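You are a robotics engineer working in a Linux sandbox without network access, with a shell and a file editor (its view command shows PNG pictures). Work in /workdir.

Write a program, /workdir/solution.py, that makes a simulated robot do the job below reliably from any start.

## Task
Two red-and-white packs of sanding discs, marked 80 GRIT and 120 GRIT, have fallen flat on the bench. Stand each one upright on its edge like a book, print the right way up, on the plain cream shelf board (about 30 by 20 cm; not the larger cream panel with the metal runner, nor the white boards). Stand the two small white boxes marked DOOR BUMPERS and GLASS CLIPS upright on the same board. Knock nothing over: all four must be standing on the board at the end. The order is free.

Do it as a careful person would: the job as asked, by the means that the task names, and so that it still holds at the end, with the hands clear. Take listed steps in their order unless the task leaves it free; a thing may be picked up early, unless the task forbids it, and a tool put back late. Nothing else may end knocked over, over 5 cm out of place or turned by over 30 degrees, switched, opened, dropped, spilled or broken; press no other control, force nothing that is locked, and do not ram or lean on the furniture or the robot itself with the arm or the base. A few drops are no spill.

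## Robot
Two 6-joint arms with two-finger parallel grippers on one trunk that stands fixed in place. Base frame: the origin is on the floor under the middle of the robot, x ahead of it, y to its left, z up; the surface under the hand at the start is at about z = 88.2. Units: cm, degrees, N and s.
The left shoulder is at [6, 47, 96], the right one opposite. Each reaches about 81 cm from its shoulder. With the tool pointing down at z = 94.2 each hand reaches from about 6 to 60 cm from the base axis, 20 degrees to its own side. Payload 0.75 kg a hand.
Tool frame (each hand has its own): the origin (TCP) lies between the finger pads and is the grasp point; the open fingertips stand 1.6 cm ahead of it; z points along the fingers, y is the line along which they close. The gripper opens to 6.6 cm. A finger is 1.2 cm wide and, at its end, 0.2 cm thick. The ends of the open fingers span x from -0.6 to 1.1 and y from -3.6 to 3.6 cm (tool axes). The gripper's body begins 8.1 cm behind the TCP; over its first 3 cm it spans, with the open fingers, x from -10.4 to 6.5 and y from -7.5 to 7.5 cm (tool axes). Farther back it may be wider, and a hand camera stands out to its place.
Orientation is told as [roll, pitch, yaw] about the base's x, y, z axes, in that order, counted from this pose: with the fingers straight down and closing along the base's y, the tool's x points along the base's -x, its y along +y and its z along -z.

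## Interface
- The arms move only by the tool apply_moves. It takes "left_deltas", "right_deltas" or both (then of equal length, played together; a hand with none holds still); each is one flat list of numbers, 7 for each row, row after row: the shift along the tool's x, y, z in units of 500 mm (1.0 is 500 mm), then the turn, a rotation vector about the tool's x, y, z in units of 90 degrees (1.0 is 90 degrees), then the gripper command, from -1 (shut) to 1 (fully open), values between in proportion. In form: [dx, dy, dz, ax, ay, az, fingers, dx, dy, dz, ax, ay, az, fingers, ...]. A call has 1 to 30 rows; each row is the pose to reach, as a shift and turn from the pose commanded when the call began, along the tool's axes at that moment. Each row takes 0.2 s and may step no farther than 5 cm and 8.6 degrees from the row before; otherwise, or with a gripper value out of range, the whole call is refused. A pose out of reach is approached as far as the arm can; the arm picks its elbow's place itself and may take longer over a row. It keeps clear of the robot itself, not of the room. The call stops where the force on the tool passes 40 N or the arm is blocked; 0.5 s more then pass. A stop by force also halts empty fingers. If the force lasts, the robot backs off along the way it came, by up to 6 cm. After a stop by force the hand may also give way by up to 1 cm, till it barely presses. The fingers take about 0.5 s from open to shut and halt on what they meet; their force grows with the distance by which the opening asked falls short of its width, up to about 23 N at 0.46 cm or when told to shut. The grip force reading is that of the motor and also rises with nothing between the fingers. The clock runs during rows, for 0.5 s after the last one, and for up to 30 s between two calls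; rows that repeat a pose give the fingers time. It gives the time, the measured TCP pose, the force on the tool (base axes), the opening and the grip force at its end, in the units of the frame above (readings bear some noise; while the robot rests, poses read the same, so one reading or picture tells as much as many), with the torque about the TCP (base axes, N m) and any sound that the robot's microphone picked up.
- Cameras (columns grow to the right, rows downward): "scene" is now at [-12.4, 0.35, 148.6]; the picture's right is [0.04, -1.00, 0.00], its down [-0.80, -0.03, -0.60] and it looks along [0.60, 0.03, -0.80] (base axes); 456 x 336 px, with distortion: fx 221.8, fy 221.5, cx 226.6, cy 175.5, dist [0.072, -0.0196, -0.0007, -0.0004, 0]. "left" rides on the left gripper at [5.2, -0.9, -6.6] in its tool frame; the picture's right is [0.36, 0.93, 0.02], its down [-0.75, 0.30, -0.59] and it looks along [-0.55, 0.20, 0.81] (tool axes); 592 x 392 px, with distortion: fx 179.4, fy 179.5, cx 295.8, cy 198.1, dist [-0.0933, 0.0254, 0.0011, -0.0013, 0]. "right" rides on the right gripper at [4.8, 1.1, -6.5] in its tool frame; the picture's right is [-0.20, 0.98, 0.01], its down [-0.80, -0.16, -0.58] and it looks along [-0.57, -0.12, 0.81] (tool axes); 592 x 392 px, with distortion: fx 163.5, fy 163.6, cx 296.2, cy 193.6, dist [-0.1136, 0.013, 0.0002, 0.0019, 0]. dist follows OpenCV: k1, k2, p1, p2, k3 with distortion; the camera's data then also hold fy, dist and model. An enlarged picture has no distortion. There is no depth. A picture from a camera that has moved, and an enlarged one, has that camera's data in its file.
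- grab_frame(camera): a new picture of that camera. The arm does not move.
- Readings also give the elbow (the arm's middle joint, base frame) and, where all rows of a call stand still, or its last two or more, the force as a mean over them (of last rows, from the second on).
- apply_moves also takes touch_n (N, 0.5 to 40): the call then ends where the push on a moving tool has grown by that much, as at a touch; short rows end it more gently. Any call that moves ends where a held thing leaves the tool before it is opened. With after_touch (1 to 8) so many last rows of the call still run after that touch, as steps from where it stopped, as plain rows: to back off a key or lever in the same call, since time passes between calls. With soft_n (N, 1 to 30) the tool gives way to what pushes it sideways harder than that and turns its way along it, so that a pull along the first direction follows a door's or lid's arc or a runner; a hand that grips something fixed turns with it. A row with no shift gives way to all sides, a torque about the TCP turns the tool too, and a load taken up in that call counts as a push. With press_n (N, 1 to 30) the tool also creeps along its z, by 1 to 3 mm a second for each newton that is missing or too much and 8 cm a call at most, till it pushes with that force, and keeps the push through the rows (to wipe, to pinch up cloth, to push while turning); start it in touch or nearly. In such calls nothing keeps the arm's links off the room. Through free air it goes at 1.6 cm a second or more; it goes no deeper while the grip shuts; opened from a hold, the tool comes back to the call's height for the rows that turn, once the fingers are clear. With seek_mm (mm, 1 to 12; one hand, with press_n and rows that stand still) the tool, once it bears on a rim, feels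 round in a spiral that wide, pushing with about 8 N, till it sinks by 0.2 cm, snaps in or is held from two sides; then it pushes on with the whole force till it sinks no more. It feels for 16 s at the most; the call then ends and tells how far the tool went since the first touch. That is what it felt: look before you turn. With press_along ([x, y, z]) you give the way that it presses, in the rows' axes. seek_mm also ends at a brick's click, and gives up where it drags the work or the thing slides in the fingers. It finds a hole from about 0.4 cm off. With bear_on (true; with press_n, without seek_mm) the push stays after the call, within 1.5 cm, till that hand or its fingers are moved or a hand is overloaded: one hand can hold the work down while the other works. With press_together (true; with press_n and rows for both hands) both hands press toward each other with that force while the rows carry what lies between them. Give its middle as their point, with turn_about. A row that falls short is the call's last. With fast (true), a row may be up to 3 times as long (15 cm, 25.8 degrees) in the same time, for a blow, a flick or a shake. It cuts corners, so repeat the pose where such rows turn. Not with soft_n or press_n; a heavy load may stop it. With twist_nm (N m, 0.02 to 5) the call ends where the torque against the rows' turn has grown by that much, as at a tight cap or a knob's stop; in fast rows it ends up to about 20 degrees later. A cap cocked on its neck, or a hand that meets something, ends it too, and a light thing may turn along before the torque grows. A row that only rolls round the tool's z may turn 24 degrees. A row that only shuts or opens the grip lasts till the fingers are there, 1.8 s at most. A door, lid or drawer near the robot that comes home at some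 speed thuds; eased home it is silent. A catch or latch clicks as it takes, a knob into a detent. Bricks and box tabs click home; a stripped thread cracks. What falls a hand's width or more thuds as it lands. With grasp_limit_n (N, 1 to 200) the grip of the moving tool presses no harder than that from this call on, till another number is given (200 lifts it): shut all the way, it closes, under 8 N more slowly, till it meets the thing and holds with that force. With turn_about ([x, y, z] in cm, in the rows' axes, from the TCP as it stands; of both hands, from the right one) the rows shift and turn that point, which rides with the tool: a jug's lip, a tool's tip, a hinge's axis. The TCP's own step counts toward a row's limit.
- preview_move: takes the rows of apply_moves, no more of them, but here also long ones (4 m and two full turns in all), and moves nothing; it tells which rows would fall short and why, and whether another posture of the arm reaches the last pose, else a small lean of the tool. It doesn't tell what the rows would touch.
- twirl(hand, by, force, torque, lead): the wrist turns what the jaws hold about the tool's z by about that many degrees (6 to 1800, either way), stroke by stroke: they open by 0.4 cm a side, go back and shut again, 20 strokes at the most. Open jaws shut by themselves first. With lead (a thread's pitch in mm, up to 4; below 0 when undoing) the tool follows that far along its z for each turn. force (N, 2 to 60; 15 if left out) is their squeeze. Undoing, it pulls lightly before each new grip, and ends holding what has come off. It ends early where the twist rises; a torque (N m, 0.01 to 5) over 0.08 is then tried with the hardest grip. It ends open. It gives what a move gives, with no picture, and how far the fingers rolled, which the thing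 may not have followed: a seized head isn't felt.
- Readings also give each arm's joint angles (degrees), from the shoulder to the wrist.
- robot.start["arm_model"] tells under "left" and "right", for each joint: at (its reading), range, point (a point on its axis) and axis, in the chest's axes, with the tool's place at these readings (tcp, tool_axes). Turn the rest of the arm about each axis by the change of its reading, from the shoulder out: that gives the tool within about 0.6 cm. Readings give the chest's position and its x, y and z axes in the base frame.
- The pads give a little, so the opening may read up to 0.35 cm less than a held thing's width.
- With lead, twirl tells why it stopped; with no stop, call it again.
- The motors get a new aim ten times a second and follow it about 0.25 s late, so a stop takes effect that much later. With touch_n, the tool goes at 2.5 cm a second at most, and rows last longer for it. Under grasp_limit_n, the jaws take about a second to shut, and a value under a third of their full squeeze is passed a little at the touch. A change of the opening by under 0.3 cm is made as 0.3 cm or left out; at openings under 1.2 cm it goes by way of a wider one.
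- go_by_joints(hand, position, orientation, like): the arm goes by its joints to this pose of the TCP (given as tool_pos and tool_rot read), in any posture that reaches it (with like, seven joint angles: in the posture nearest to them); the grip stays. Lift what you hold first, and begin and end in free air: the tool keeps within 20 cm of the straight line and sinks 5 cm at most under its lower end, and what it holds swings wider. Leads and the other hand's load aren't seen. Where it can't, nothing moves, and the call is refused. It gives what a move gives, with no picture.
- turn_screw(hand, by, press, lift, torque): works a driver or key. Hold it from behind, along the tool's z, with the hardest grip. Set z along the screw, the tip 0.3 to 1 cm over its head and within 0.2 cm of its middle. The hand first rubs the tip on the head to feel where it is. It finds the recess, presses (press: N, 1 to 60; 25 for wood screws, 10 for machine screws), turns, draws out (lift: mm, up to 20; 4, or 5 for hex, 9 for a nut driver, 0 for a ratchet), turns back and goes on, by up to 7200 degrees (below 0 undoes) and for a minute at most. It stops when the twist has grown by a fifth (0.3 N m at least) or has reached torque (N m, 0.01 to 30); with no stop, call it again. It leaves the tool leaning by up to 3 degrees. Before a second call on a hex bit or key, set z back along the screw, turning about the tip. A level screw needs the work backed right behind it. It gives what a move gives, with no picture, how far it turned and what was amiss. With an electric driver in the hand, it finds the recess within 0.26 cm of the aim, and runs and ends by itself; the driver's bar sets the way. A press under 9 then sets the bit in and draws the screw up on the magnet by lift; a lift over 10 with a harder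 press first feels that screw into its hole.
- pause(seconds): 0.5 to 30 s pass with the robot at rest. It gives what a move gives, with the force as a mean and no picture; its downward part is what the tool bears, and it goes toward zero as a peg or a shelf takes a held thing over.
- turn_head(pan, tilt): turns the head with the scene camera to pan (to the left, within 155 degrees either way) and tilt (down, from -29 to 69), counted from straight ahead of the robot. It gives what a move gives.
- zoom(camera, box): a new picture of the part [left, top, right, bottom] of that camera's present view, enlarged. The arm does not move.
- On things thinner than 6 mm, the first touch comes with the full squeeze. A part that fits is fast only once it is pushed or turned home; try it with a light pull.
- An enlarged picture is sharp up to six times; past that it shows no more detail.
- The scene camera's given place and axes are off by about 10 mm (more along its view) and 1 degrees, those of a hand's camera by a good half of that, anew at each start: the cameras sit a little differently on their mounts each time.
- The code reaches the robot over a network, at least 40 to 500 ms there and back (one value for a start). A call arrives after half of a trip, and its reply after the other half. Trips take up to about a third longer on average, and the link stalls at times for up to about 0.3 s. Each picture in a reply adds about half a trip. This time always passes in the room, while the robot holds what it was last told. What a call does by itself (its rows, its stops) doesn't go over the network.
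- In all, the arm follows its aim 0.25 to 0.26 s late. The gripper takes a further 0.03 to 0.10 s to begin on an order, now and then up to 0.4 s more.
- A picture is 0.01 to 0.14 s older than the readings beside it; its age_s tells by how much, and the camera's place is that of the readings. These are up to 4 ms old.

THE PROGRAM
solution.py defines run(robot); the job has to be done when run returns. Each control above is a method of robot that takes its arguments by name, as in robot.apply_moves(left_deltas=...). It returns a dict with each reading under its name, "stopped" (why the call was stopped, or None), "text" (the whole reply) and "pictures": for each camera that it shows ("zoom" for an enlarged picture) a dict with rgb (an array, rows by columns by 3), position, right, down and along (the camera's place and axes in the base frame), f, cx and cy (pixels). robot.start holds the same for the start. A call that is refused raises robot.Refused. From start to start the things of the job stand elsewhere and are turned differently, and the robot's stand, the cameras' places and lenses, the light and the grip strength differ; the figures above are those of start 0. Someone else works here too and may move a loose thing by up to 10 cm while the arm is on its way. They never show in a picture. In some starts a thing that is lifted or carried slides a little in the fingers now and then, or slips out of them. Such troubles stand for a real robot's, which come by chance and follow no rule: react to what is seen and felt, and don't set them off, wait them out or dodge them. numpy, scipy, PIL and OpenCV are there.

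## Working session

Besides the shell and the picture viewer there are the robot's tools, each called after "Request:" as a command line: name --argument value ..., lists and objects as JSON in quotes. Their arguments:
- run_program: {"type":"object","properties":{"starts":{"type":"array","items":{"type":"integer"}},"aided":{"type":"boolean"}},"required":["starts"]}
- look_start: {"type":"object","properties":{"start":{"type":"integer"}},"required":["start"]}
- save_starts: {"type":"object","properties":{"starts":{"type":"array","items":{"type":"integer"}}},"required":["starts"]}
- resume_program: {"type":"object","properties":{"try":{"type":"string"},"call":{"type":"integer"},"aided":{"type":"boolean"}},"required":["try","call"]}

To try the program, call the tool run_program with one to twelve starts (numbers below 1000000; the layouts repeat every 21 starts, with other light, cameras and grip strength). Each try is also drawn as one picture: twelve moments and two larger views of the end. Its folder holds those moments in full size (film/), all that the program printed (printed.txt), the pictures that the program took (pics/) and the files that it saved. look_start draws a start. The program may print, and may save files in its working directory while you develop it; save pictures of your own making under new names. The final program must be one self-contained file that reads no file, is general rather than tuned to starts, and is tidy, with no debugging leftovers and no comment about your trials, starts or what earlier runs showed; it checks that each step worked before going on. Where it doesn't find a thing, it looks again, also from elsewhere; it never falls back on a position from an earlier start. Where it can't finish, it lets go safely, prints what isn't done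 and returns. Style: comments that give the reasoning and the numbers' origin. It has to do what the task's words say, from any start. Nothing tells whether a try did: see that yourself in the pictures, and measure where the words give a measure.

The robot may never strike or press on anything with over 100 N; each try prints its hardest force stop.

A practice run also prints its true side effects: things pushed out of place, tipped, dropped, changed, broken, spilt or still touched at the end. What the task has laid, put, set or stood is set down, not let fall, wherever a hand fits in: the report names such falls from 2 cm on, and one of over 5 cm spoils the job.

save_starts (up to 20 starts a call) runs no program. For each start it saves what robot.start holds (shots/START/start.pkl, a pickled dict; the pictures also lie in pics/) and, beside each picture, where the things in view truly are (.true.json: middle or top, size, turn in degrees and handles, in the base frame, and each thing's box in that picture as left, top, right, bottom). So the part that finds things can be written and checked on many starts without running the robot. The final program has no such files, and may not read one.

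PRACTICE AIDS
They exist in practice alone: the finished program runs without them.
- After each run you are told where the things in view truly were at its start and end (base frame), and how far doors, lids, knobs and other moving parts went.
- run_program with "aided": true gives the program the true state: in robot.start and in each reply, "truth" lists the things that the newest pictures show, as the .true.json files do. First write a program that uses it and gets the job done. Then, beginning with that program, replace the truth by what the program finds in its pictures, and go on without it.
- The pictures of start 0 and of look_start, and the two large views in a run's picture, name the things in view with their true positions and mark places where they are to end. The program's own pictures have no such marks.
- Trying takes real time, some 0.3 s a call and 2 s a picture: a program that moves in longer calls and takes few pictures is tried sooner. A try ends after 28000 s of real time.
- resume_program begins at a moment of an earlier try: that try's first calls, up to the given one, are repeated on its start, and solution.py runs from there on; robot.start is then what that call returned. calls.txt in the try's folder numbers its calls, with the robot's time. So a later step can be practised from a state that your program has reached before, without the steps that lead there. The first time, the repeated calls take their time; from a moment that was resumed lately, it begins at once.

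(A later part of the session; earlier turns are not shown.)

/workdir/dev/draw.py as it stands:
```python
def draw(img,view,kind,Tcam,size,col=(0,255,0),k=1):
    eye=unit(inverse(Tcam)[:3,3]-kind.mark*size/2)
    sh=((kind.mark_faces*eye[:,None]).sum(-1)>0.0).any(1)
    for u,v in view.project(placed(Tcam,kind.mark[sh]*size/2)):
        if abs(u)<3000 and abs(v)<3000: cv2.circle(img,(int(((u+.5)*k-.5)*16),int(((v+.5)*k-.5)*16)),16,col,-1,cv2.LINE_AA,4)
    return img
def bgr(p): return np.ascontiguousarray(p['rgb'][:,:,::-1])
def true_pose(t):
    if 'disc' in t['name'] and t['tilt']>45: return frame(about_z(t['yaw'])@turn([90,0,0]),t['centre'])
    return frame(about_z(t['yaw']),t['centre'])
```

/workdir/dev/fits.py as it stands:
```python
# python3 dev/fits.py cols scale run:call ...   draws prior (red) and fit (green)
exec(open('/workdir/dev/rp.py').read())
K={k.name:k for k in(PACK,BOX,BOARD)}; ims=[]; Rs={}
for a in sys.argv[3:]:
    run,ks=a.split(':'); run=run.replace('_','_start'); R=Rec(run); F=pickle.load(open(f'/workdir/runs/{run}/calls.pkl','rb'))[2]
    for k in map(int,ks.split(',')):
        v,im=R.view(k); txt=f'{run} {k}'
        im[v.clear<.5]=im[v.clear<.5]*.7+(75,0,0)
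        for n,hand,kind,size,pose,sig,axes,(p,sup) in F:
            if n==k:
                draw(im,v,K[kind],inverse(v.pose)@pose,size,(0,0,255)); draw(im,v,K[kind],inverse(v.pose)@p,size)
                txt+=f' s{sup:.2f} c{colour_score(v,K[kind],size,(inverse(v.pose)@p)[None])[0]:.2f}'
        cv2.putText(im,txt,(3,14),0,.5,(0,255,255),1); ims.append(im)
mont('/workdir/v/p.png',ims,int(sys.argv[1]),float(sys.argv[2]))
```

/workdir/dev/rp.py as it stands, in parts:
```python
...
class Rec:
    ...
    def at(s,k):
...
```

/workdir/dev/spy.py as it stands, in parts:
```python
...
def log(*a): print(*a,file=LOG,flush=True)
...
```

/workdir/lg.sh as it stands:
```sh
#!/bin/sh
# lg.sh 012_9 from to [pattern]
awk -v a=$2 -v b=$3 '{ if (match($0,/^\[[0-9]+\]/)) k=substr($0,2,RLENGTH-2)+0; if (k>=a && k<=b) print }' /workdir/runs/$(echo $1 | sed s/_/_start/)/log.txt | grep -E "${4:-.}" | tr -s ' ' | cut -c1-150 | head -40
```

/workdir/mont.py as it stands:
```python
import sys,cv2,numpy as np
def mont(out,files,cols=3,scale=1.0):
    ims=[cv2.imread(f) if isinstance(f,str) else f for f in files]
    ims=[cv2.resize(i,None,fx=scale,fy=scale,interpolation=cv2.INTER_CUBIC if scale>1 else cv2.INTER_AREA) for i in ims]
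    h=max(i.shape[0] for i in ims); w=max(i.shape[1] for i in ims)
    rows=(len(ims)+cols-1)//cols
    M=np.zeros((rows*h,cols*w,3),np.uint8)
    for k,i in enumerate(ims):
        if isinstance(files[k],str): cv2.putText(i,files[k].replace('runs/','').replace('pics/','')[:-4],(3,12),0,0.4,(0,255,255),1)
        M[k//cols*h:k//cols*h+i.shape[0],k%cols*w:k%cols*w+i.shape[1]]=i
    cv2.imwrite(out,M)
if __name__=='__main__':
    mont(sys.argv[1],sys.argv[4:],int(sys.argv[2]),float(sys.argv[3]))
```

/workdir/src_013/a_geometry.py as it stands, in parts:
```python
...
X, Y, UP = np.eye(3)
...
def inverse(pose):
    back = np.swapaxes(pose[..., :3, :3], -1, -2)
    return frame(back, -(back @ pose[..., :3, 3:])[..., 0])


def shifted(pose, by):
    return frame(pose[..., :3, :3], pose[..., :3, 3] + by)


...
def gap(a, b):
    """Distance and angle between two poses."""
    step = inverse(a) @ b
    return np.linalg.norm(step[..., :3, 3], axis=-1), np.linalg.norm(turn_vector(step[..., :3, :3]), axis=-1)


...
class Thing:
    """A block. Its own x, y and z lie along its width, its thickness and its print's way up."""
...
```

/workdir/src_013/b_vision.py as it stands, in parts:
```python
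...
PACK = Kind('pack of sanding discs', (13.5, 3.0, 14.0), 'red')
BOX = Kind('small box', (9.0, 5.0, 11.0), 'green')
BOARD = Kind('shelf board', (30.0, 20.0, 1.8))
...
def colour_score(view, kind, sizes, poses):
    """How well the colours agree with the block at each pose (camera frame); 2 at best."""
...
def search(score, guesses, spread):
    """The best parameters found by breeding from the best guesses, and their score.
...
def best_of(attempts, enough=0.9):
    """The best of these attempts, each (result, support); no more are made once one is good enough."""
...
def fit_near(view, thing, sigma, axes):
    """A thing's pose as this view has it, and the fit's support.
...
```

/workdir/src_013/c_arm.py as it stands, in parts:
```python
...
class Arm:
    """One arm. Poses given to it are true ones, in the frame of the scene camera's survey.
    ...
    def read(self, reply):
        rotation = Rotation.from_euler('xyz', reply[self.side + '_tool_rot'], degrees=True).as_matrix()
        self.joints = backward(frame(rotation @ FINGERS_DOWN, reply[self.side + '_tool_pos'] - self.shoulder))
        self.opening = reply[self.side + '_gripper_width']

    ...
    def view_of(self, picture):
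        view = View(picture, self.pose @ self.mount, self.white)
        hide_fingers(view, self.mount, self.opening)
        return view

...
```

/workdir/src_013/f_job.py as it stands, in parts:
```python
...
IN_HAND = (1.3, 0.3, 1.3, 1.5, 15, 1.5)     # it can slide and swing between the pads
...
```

View /workdir/runs/014_start49/film.png

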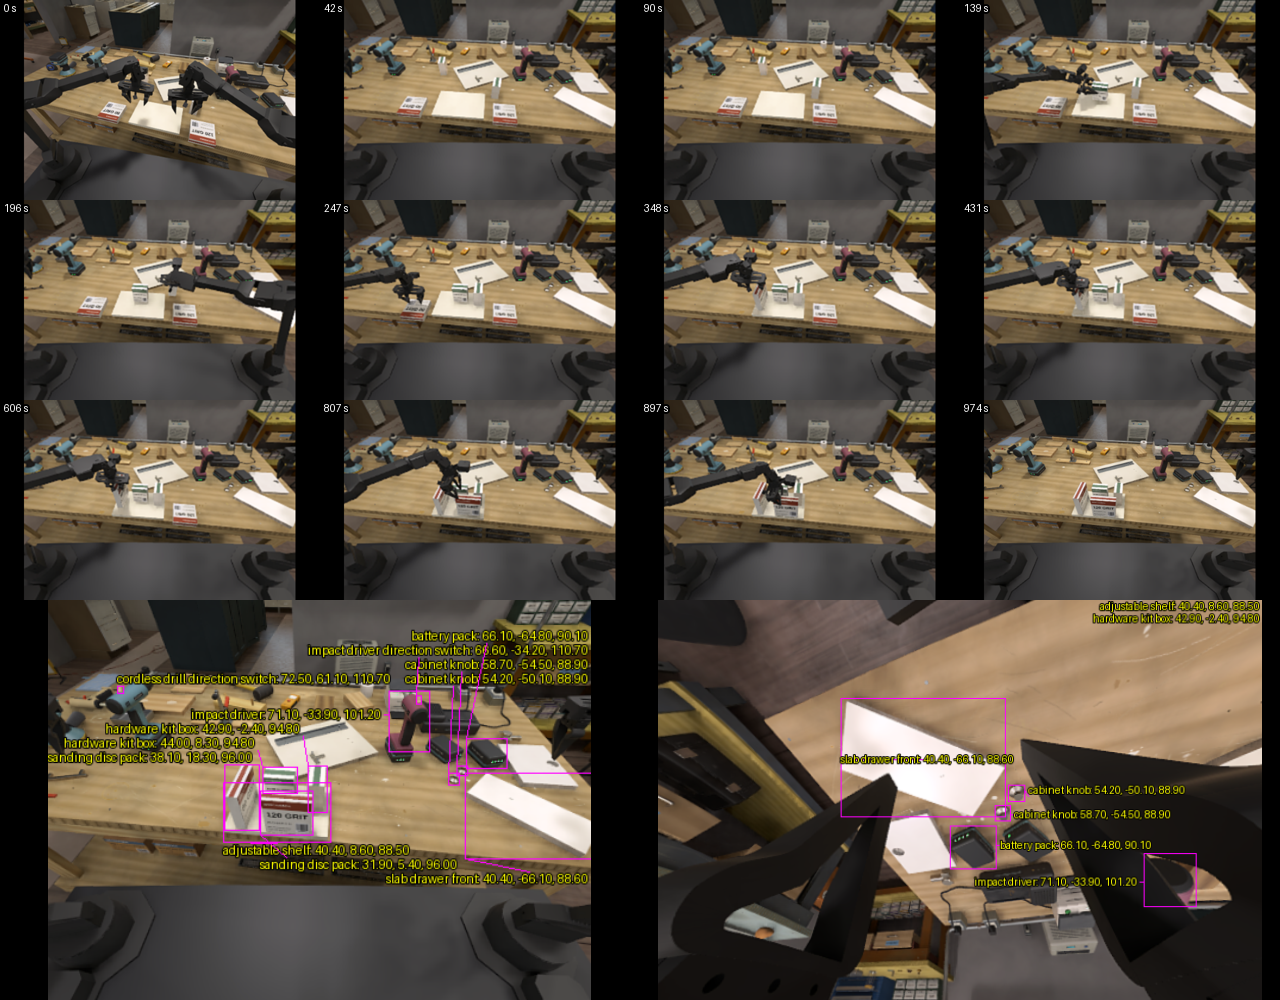

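```bash
cd /workdir && ./lg.sh 014_49 160 186 | head -36; echo; ./lg.sh 014_42 18 45 | head -34; python3 dev/fits.py 4 0.7 014_42:28,29,33,34,68,69,73,74
```

```text
[160] move [-0.09 0.04 -0.08] [0.1 0.5 0.3] F [9.0, -11.5, -6.4] w 3.09 q [-63. -22. 151. 77. 67. -24.]
[162] move [-0.13 0.07 0.08] [ 0. 0.3 -0. ] F [-10.5, 10.7, -8.4] w 3.09 q [-43. 3. 90. 8. 72. 137.]
[163] fit_near hand pack watch_held/carry support 0.75 [ 0.43 -0.1 0.29] [-0.5 -1.2 0.4]
[164] fit_near scene pack look_at/watch_held support 0.87 [-0.8 0.16 -1.15] [-0.5 0.8 -0.6]
[165] fit_near scene shelf look_at/follow support 0.98 [-0.01 0. -0. ] [-0. -0. 0.1]
[166] step_to [ 0.01 0.15 -0.11] [ 0. 0.1 -0. ] F [-12.0, 10.5, -8.4] w 3.09 z 105.65
[166] > set_down left <pack [41.17 18.81 99.76] yaw 174.2 up [-0. -0. 1.]>
[167] step_to [ 0.06 0. -0.15] [0.3 0.1 0. ] F [2.0, -1.2, 6.2] w 3.09 z 103.70
[168] step_to [ 0.01 -0.02 0.02] [-0. 0. -0.1] F [1.7, -0.7, 6.1] w 3.09 z 103.27
[169] step_to [-0.06 -0.01 -0.04] [-0. 0. -0.2] F [1.2, -1.7, 5.7] w 3.09 z 102.77
[170] step_to [ 0.06 -0.03 0.14] [-0. -0.1 -0.2] F [0.5, -2.0, 6.0] w 3.09 z 102.46
[171] step_to [0.12 0.07 0.05] [-0.1 -0.3 0.2] F [4.0, -4.9, 8.9] w 3.09 z 102.07
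[172] step_to [ 0.06 -0.06 0.41] [-0.1 -0.4 -0.1] F [5.9, -5.6, 17.3] w 3.11 z 102.03
[173] step_to [0.02 0.02 0.41] [-0.3 -0.6 0.1] F [3.8, -5.0, 21.0] w 3.11 z 101.99
[175] grip F [-6.2, 5.1, -7.2] w 6.6
[176] move [-0.09 -0.1 -0.14] [ 0. 0.5 -0.1] F [0.3, -0.5, -9.0] w 6.6 q [-45. 1. 86. 9. 79. 136.]
[180] fit_near scene shelf look_at/follow support 0.97 [ 0. -0. -0.] [-0. 0. -0.1]
[181] fit_near scene pack look_at/follow support 0.80 [0.3 0.27 0. ] [ 0. 0.1 -1.2]
[182] fit_near scene pack look_at/follow support 0.99 [ 0. -0. -0.] [-0. 0. 0.]
[183] fit_near scene small look_at/follow support 0.97 [-0.03 0. 0. ] [ 0. 0.1 -0. ]
[184] fit_near scene small look_at/follow support 0.99 [ 0. -0. -0.] [0.1 0. 0.1]
[184] plan_placing (<left slant -21 tip [1.19 1.64] pitch 89 cost 0.5>, arr(2, 4, 4))
[184] > take <pack [41.86 19.01 96.11] yaw 172.9 up [-0.02 0. 1. ]> <left slant -21 tip [1.19 1.64] pitch 89 cost 0.5>
[186] fit_near hand pack sight/g support 0.86 [-1.23 0.04 0.77] [1.4 4.2 2.1]

[18] fit_near scene small look_at/sight support 0.97 [ 0.02 0. -0. ] [ 0.1 -0. -0.1]
[19] step_to [ 0.09 0.01 -0.02] [ 0.1 -0. 0. ] F [-12.8, 6.5, -3.8] w 6.59 z 103.61
[20] step_to [ 0.08 -0.01 0.15] [-0.4 -0.1 0.3] F [-13.6, 6.4, -2.9] w 6.59 z 102.57
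[21] step_to [ 0.06 -0.01 0.04] [ 0.3 -0.4 -0.1] F [-14.2, 7.7, -1.4] w 6.59 z 101.27
[22] step_to [ 0. -0.05 -0.05] [ 0.1 -0. 0.1] F [-14.2, 6.8, -1.3] w 6.59 z 99.97
[23] step_to [ 0.05 -0.04 0. ] [0. 0. 0.] F [-14.8, 7.3, -0.6] w 6.59 z 98.83
[24] step_to [-0.01 -0.11 0.21] [-0.3 -0.1 -0.3] F [-15.3, 7.0, -1.0] w 6.59 z 97.84
[25] grip F [-10.8, 5.9, 2.5] w 5.29
[26] move [-0.07 0.05 0.09] [ 0. 0.1 -0.2] F [-1.4, -0.7, -8.2] w 5.44 q [-24. 19. 81. -7. 45. 11.]
[27] move [0.1 0.22 0.12] [-0.1 0.1 0.3] F [-13.4, 10.2, -3.5] w 5.27 q [-29. 19. 81. -14. 47. 24.]
[28] fit_near hand small watch_held/carry support 0.75 [-0.82 0.53 -4.43] [-0.7 1.5 -0.1]
[29] fit_near scene small look_at/watch_held support 0.95 [ 0.45 -0.19 -0.28] [ 1.1 -1.8 0.1]
[30] fit_near scene shelf look_at/follow support 0.99 [0. 0.02 0. ] [-0. 0. 0.]
[30] plan_placing (<left slant -35 tip [-0.66 5.29] pitch 90 cost 0.0>, arr(19, 4, 4))
[31] move [ 0.01 -0. -0.89] [ 0.8 0.8 -0.2] F [0.2, -0.8, -11.8] w 5.27 q [-30. 19. 74. -13. 55. 22.]
[32] move [-0.06 0.09 -0.43] [0.5 0.4 0. ] F [-12.6, 17.2, -11.2] w 5.27 q [-53. 20. 71. -22. 60. 38.]
[33] fit_near hand small watch_held/carry support 0.84 [ 0.21 0.36 -0.07] [-0.7 1.1 -0.3]
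[34] fit_near scene small look_at/watch_held support 0.97 [-0.07 -0.99 -0.23] [ 0.3 -1.1 -0.1]
[35] fit_near scene shelf look_at/follow support 0.99 [-0.01 -0.01 0. ] [-0. -0. 0.]
[36] step_to [ 0.05 0.13 -0.9 ] [ 1.3 0.4 -0. ] F [13.8, -19.0, 1.2] w 5.27 z 105.95
[37] step_to [ 0.07 0.12 -0.13] [ 0.4 0.2 -0.2] F [-0.5, -1.9, -12.5] w 5.27 z 106.71
[37] > set_down left <small [32.37 0.59 99.83] yaw 96.0 up [0. 0. 1.]>
[38] step_to [-0.01 0.03 -0.14] [-0. -0.1 0. ] F [2.2, -2.9, 4.7] w 5.27 z 104.77
[39] step_to [ 0.01 -0. -0.08] [-0.1 -0.1 -0.2] F [4.2, -4.6, 8.5] w 5.27 z 104.24
[40] step_to [ 0.01 -0.04 0.4 ] [-0.7 -0.1 0.1] F [8.8, -7.2, 14.7] w 5.27 z 104.18
[41] step_to [ 0.03 -0.09 0.46] [-0.4 -0.1 0.1] F [7.5, -8.0, 15.9] w 5.27 z 104.19
[43] grip F [1.3, -2.6, 2.0] w 6.57
[44] move [-0.05 0.07 0.11] [-0. 0. -0.2] F [-1.7, -1.2, -8.7] w 6.57 q [-49. 11. 77. -24. 64. 41.]
```

View /workdir/v/p.png

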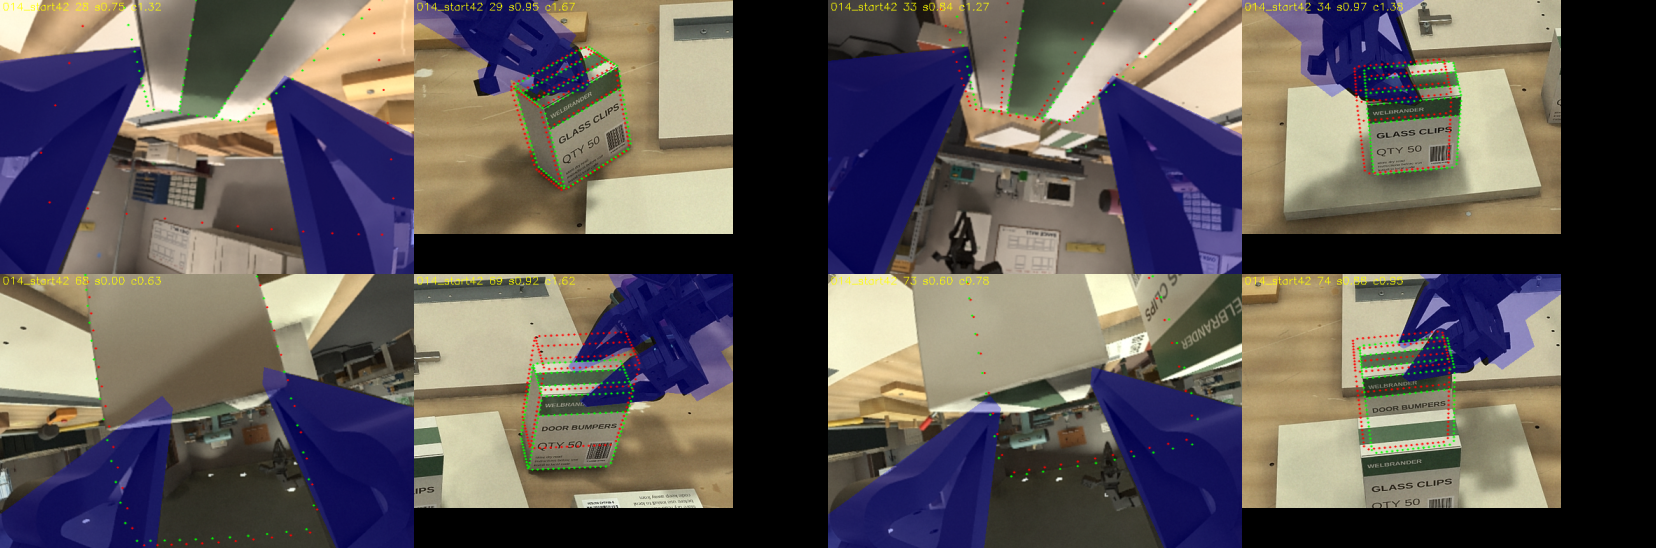

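```bash
cd /workdir && cat > dev/grips.py <<'EOF'
import pickle,sys
for d in sys.argv[1:]:
    st,C=pickle.load(open(d+'/calls.pkl','rb'))[:2]; out=[]; on=False
    for i,c in enumerate(C,1):
        if c['name']!='apply_moves': continue
        s=c['side']; r=c['reply']; sh=c['args'][s+'_deltas'][-1]<-.9 and 'push_round' not in c['stack'] and 'get_clear' not in c['stack']
        if sh:
            w,f=r[s+'_gripper_width'],r[s+'_grip_force']
            if not on: out.append(f'| {i}:{w}/{f}'); w0,f0=w,f
            elif abs(w-w0)>.06 or abs(f-f0)>2.5: out.append(f'{i}:{w}/{f}'); w0,f0=w,f
        on=sh
    print(d[5:],' '.join(out)[:520])
EOF
python3 dev/grips.py runs/013_start* runs/014_start*
```

```text
013_start44 | 21:4.89/13.6 | 59:4.89/14.2 | 116:2.73/13.1 | 169:2.73/13.3
013_start47 | 23:0.0/0.5 | 45:4.74/15.0 | 87:4.74/15.7 | 143:3.04/15.4 144:3.25/15.0 160:3.19/13.1 | 205:3.04/15.7
013_start50 | 23:0.0/3.8 | 41:4.9/14.4 | 81:4.9/15.8 | 156:3.12/15.2 | 213:3.12/14.9
013_start51 | 23:0.0/14.6 | 45:4.59/15.4 | 86:4.59/15.6 | 124:2.86/12.9 | 175:2.86/12.5
013_start53 | 23:0.0/19.7 | 40:4.79/12.2 | 80:4.79/12.5 | 136:2.75/12.6 | 189:2.74/15.7
013_start57 | 25:5.31/14.2 | 66:5.31/14.0 | 124:2.73/13.5 | 183:2.73/13.0
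014_start42 | 25:5.29/12.5 26:5.44/0.6 27:5.27/12.8 | 65:5.27/16.0 | 106:5.27/15.2 | 141:5.31/12.4 149:5.27/15.5 | 173:5.29/15.6 | 205:5.29/15.4 | 235:5.31/15.5 | 279:5.27/15.6 | 331:3.11/15.8 332:3.28/14.8 | 388:3.07/15.5
014_start45 | 25:4.9/13.2 | 69:4.9/13.0 | 105:2.77/15.8 | 143:2.77/15.8 144:2.84/15.4
014_start46 | 25:4.54/15.8 | 63:4.55/15.8 | 101:2.7/15.6 | 161:2.7/16.0
014_start48 | 25:4.96/14.1 | 65:4.96/13.3 | 121:3.03/13.3 | 179:3.03/13.9
014_start49 | 57:4.78/13.8 | 97:4.77/13.8 | 154:3.09/12.3 | 198:3.09/12.6 | 236:3.09/12.5 | 275:3.09/12.5 | 315:3.09/12.7 | 355:3.09/12.5 | 397:3.09/12.5 398:0.0/5.0 | 444:3.13/13.7 | 492:3.11/13.1 | 529:3.09/14.0 | 568:3.11/12.6
014_start52 | 27:4.62/13.0 | 67:4.6/15.6 | 125:2.75/15.4 | 181:2.77/14.0
014_start54 | 25:5.0/16.0 | 64:5.02/12.7 65:5.0/15.7 | 119:2.8/13.0 | 182:2.8/15.9
014_start55 | 23:4.95/12.6 | 67:4.91/15.8 | 124:3.15/12.6 125:3.13/16.3 | 180:3.13/16.2
```

```bash
cd /workdir && cat > dev/downs.py <<'EOF'
import re,sys,numpy as np
for d in sys.argv[1:]:
    L=open(d+'/log.txt').read().split('\n'); out=[]; h=s=None; z=None; on=False; tot=0
    for l in L:
        m=re.search(r'fit_near (\w+) (\w+) \S*watch_held\S* support (\S+) \[(.*?)\]',l)
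        if m:
            v=np.array(m[4].split(),float)
            if m[1]=='hand': h=v[2] if float(m[3])>.7 else np.nan
            else: s=v if float(m[3])>.65 else np.nan*v
            k=m[2][0]
        if '> set_down' in l: on=True; Z=[]; n=l.split(']')[0][1:]; p=np.array(l.split('[')[2].split(']')[0].split(),float)
        m=re.search(r'step_to \[(.*?)\].* z (\S+)',l)
        if m and on:
            if not Z: Z.append(float(m[2])-float(m[1].split()[2])+1.8)
            Z.append(float(m[2]))
        if on and ' grip ' in l:
            on=False; r=p-(-12,0,148); r/=np.linalg.norm(r)
            out.append(f'{k}{n}: {Z[0]-Z[-2]-2.8:+.1f} (h{h:+.1f} sx{(s-s@r*r)[2]:+.1f} sr{(s@r*r)[2]:+.1f})')
    print(d[-2:],' '.join(out[:6]))
EOF
python3 dev/downs.py runs/013_start* runs/014_start*; grep find runs/014_start49/log.txt | cut -c1-150
```

```text
44 s34: -0.5 (h+0.0 sx+nan sr+nan) s71: -0.3 (h+0.0 sx+0.1 sr-0.4) s124: +0.1 (h+0.0 sx+0.1 sr-0.5) s181: +0.1 (h+0.0 sx+0.1 sr-0.5)
47 s61: -0.3 (h-0.0 sx+nan sr+nan) s99: -0.4 (h+0.5 sx-0.6 sr-0.5) s158: +0.1 (h+0.5 sx-0.5 sr-0.6) s216: +0.4 (h+0.5 sx-0.5 sr-0.6)
50 s54: -0.5 (h+0.0 sx+nan sr+nan) s93: -0.0 (h+nan sx+0.2 sr+0.5) s167: -0.1 (h+nan sx+0.1 sr+0.6) s220: -0.3 (h+nan sx+0.1 sr+0.7)
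51 s57: +0.1 (h+0.3 sx-0.3 sr+0.2) s97: +0.9 (h+0.3 sx-0.4 sr+0.2) s131: -0.3 (h+0.3 sx-0.4 sr+0.2) s186: +0.2 (h+0.3 sx-0.4 sr+0.2)
53 s52: -0.1 (h+0.0 sx+0.1 sr+0.3) s91: -0.3 (h-0.1 sx+0.2 sr-0.2) s142: +0.1 (h-0.1 sx+0.1 sr-0.2) s201: -0.2 (h-0.1 sx+0.2 sr-0.2)
57 s38: +0.3 (h+0.0 sx+nan sr+nan) s79: -0.1 (h+nan sx+0.1 sr-0.0) s135: +0.2 (h+nan sx+0.1 sr-0.0) s196: +0.1 (h+nan sx+0.1 sr+0.0)
42 s37: -0.3 (h-0.1 sx-0.1 sr-0.1) s78: -1.7 (h+nan sx-0.4 sr-1.0) s114: -1.3 (h+nan sx-0.0 sr-0.4) s148: -1.7 (h+0.4 sx-0.2 sr-1.3) s180: -1.5 (h+nan sx-0.1 sr-0.0) s211: -2.0 (h+nan sx+0.0 sr-0.4)
45 s41: +0.1 (h+0.5 sx-0.5 sr+0.2) s80: -0.1 (h-0.1 sx+0.1 sr-0.1) s117: -0.1 (h-0.1 sx+0.1 sr-0.1) s156: -0.4 (h-0.1 sx+0.1 sr-0.1)
46 s36: +0.1 (h+0.1 sx-0.2 sr-0.1) s74: -0.1 (h+0.0 sx+0.2 sr-0.1) s114: -0.0 (h+0.0 sx+0.2 sr-0.1) s172: -0.1 (h+0.0 sx+0.2 sr-0.1)
48 s36: +0.0 (h+0.2 sx-0.4 sr+0.0) s73: +0.0 (h+nan sx+nan sr+nan) s134: +0.2 (h+nan sx+nan sr+nan) s191: -0.1 (h+nan sx+nan sr+nan)
49 s69: -0.0 (h+nan sx-0.4 sr-0.1) s108: +0.0 (h-0.4 sx-0.1 sr-0.3) s166: +0.8 (h-0.4 sx-0.0 sr-0.3) s205: +1.1 (h-0.4 sx-0.0 sr-0.3) s243: +1.5 (h-0.4 sx-0.0 sr-0.3) s282: +1.7 (h-0.4 sx-0.0 sr-0.3)
52 s39: -0.0 (h-0.0 sx+0.0 sr+0.2) s79: -0.1 (h+0.2 sx-0.1 sr+0.2) s136: +0.4 (h+0.2 sx-0.0 sr+0.2) s191: -0.2 (h+0.2 sx-0.0 sr+0.2)
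54 s36: +0.2 (h+0.1 sx+0.0 sr+0.3) s75: -0.6 (h-0.0 sx+0.3 sr-0.6) s136: +0.0 (h-0.0 sx+0.2 sr-0.5) s196: +0.0 (h-0.0 sx+0.3 sr-0.6)
55 s40: -0.4 (h-0.1 sx+nan sr+nan) s79: -0.0 (h+0.1 sx-0.1 sr-0.3) s135: +0.1 (h+0.1 sx-0.1 sr-0.4) s191: +0.1 (h+0.1 sx-0.1 sr-0.4)
[8]   find_board True
[8]   find_edge True
[9]   find True<pack  [37.81 36.11 90.03] yaw -96.4 up [ 0.  1. -0.]>[12.73  3.02 13.29]
[10]   find True<pack  [ 31.71 -17.8   90.  ] yaw -96.7 up [0. 1. 0.]>[12.81  2.98 13.34]
[11]   find True<small [ 49.89 -14.86  93.84] yaw 166.8 up [-0.  0.  1.]>[ 8.78  4.86 10.66]
[12]   find True<small [76.04 23.65 93.81] yaw 3.0 up [ 0. -0.  1.]>[ 8.76  4.86 10.6 ]
[410]   find True<pack  [37.87 17.76 96.96] yaw 170.6 up [-0. -0.  1.]>[12.73  3.02 13.29]
[599]   find True<pack  [31.48  5.01 96.98] yaw 84.2 up [-0. -0.  1.]>[12.81  2.98 13.34]
```

```bash
cd /workdir && python3 dev/fits.py 4 0.7 014_49:14,24,34,37,47,50,66,15 014_42:99 013_57:69,74 013_50:160
```

```text
(no output)
```

View /workdir/v/p.png

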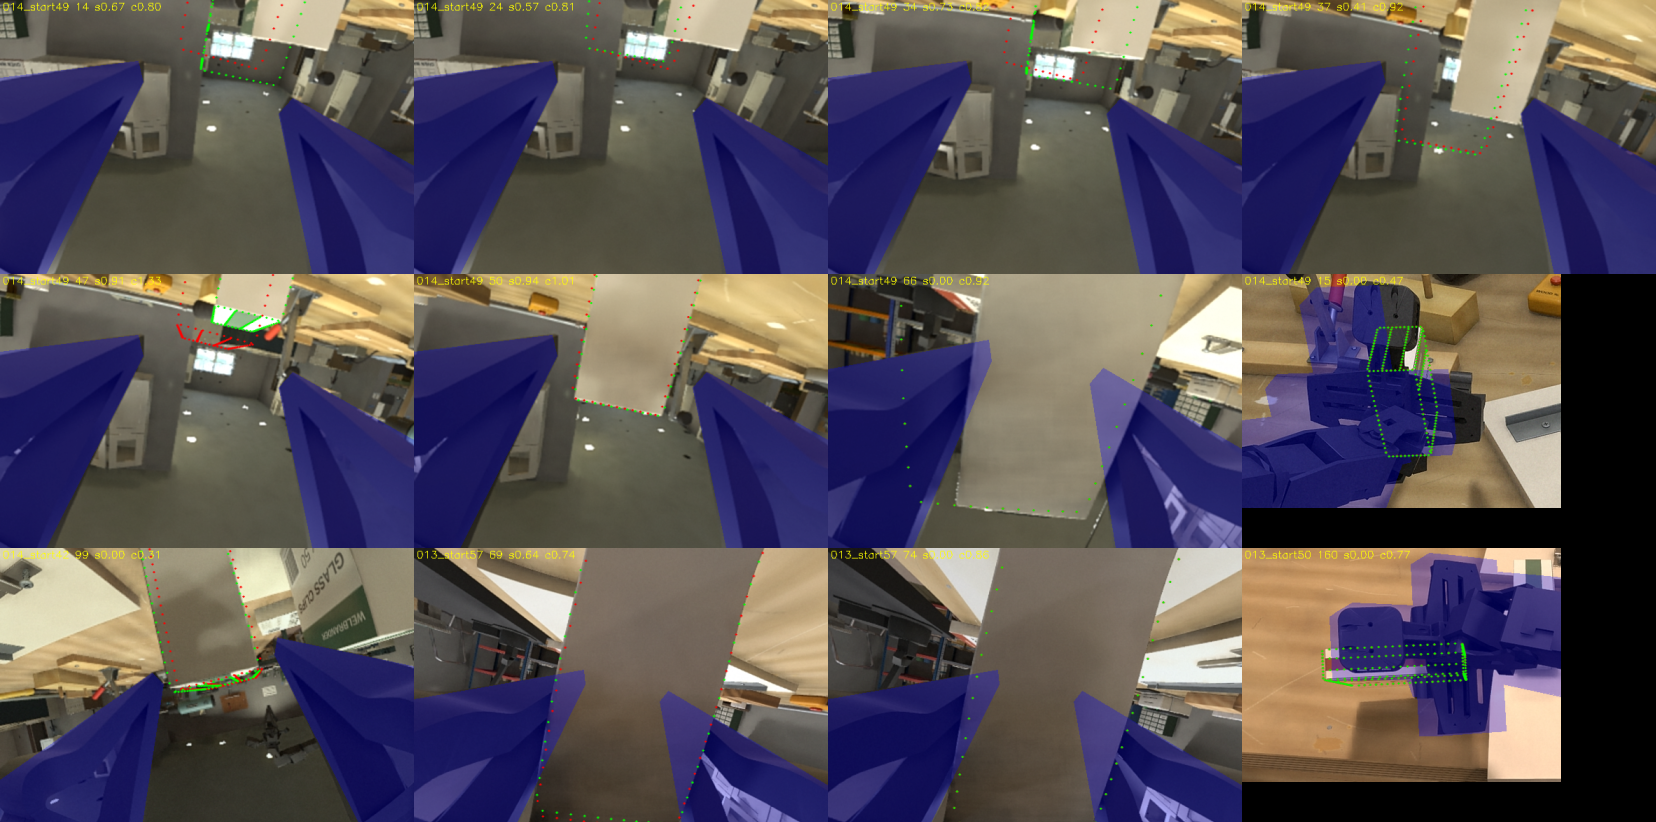

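```bash
cd /workdir && cat dev/fits.py && cat > t19.py <<'EOF'
exec(open('dev/rp.py').read())
K={k.name:k for k in(PACK,BOX,BOARD)}; out=[]
for run in sorted(glob.glob('runs/01[34]_*')):
    run=run[5:]; R=Rec(run); F=pickle.load(open(f'runs/{run}/calls.pkl','rb'))[2]
    for n,hand,kind,size,pose,sig,axes,r in F:
        if sig[4]>10 and hand and (kind[0]=='s' or r[1]<.8):
            B,arms=R.at(n); (c,p),=R.calls[n-1]['reply']['pictures'].items(); a=arms[c=='right']
            out.append((run[-2:],n,p,a.__dict__,kind,size,pose,axes,r))
pickle.dump(out,open('/tmp/held.pkl','wb')); print(len(out),[(o[0],o[1],round(float(o[-1][1]),2)) for o in out if o[-1][1]<.75])
EOF
python3 t19.py
```

```text
# python3 dev/fits.py cols scale run:call ...   draws prior (red) and fit (green)
exec(open('/workdir/dev/rp.py').read())
K={k.name:k for k in(PACK,BOX,BOARD)}; ims=[]; Rs={}
for a in sys.argv[3:]:
    run,ks=a.split(':'); run=run.replace('_','_start'); R=Rec(run); F=pickle.load(open(f'/workdir/runs/{run}/calls.pkl','rb'))[2]
    for k in map(int,ks.split(',')):
        v,im=R.view(k); txt=f'{run} {k}'
        im[v.clear<.5]=im[v.clear<.5]*.7+(75,0,0)
        for n,hand,kind,size,pose,sig,axes,(p,sup) in F:
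            if n==k:
                draw(im,v,K[kind],inverse(v.pose)@pose,size,(0,0,255)); draw(im,v,K[kind],inverse(v.pose)@p,size)
                txt+=f' s{sup:.2f} c{colour_score(v,K[kind],size,(inverse(v.pose)@p)[None])[0]:.2f}'
        cv2.putText(im,txt,(3,14),0,.5,(0,255,255),1); ims.append(im)
mont('/workdir/v/p.png',ims,int(sys.argv[1]),float(sys.argv[2]))
83 [('50', 84, 0.74), ('50', 89, 0.69), ('51', 89, 0.65), ('53', 83, 0.71), ('57', 69, 0.64), ('57', 74, 0.0), ('42', 28, 0.75), ('42', 68, 0.0), ('42', 73, 0.6), ('42', 109, 0.0), ('42', 144, 0.72), ('42', 176, 0.0), ('42', 208, 0.0), ('42', 238, 0.72), ('42', 334, 0.66), ('42', 391, 0.72), ('48', 68, 0.7), ('49', 66, 0.0), ('49', 163, 0.75), ('49', 201, 0.0), ('49', 318, 0.72), ('52', 30, 0.74), ('54', 67, 0.73)]
```

```bash
cd /workdir && cat > t20.py <<'EOF'
exec(open('dev/rp.py').read())
K={k.name:k for k in(PACK,BOX,BOARD)}; ims=[]; S=[]
for run,n,p,ad,kind,size,pose,axes,r in pickle.load(open('/tmp/held.pkl','rb')):
    if r[1]>=float(sys.argv[1]): continue
    a=Arm.__new__(Arm); a.__dict__=ad; v=a.view_of(p); im=bgr(p); t=Thing(K[kind],size,pose)
    q,s=best_of((fit_near(v,t.at(shifted(pose,-d*UP)),IN_HAND,axes) for d in (0,2,4)),.8); S.append(s)
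    draw(im,v,t.kind,inverse(v.pose)@pose,size,(0,0,255)); draw(im,v,t.kind,inverse(v.pose)@q,size)
    cv2.putText(im,f'{run} {n} {r[1]:.2f}>{s:.2f} c{colour_score(v,t.kind,size,(inverse(v.pose)@q)[None])[0]:.2f} dz{(q-pose)[2,3]:.1f} {gap(q,pose)[1]:.0f}',(3,20),0,.7,(0,255,255),2); ims.append(im)
mont('v/p.png',ims,5,.6); print(np.sort(S))
EOF
python3 t20.py .735
```

```text
[0.   0.   0.   0.   0.36 0.6  0.67 0.68 0.68 0.7  0.7  0.71 0.73 0.73 0.75 0.77 0.77 0.82 0.91]
```

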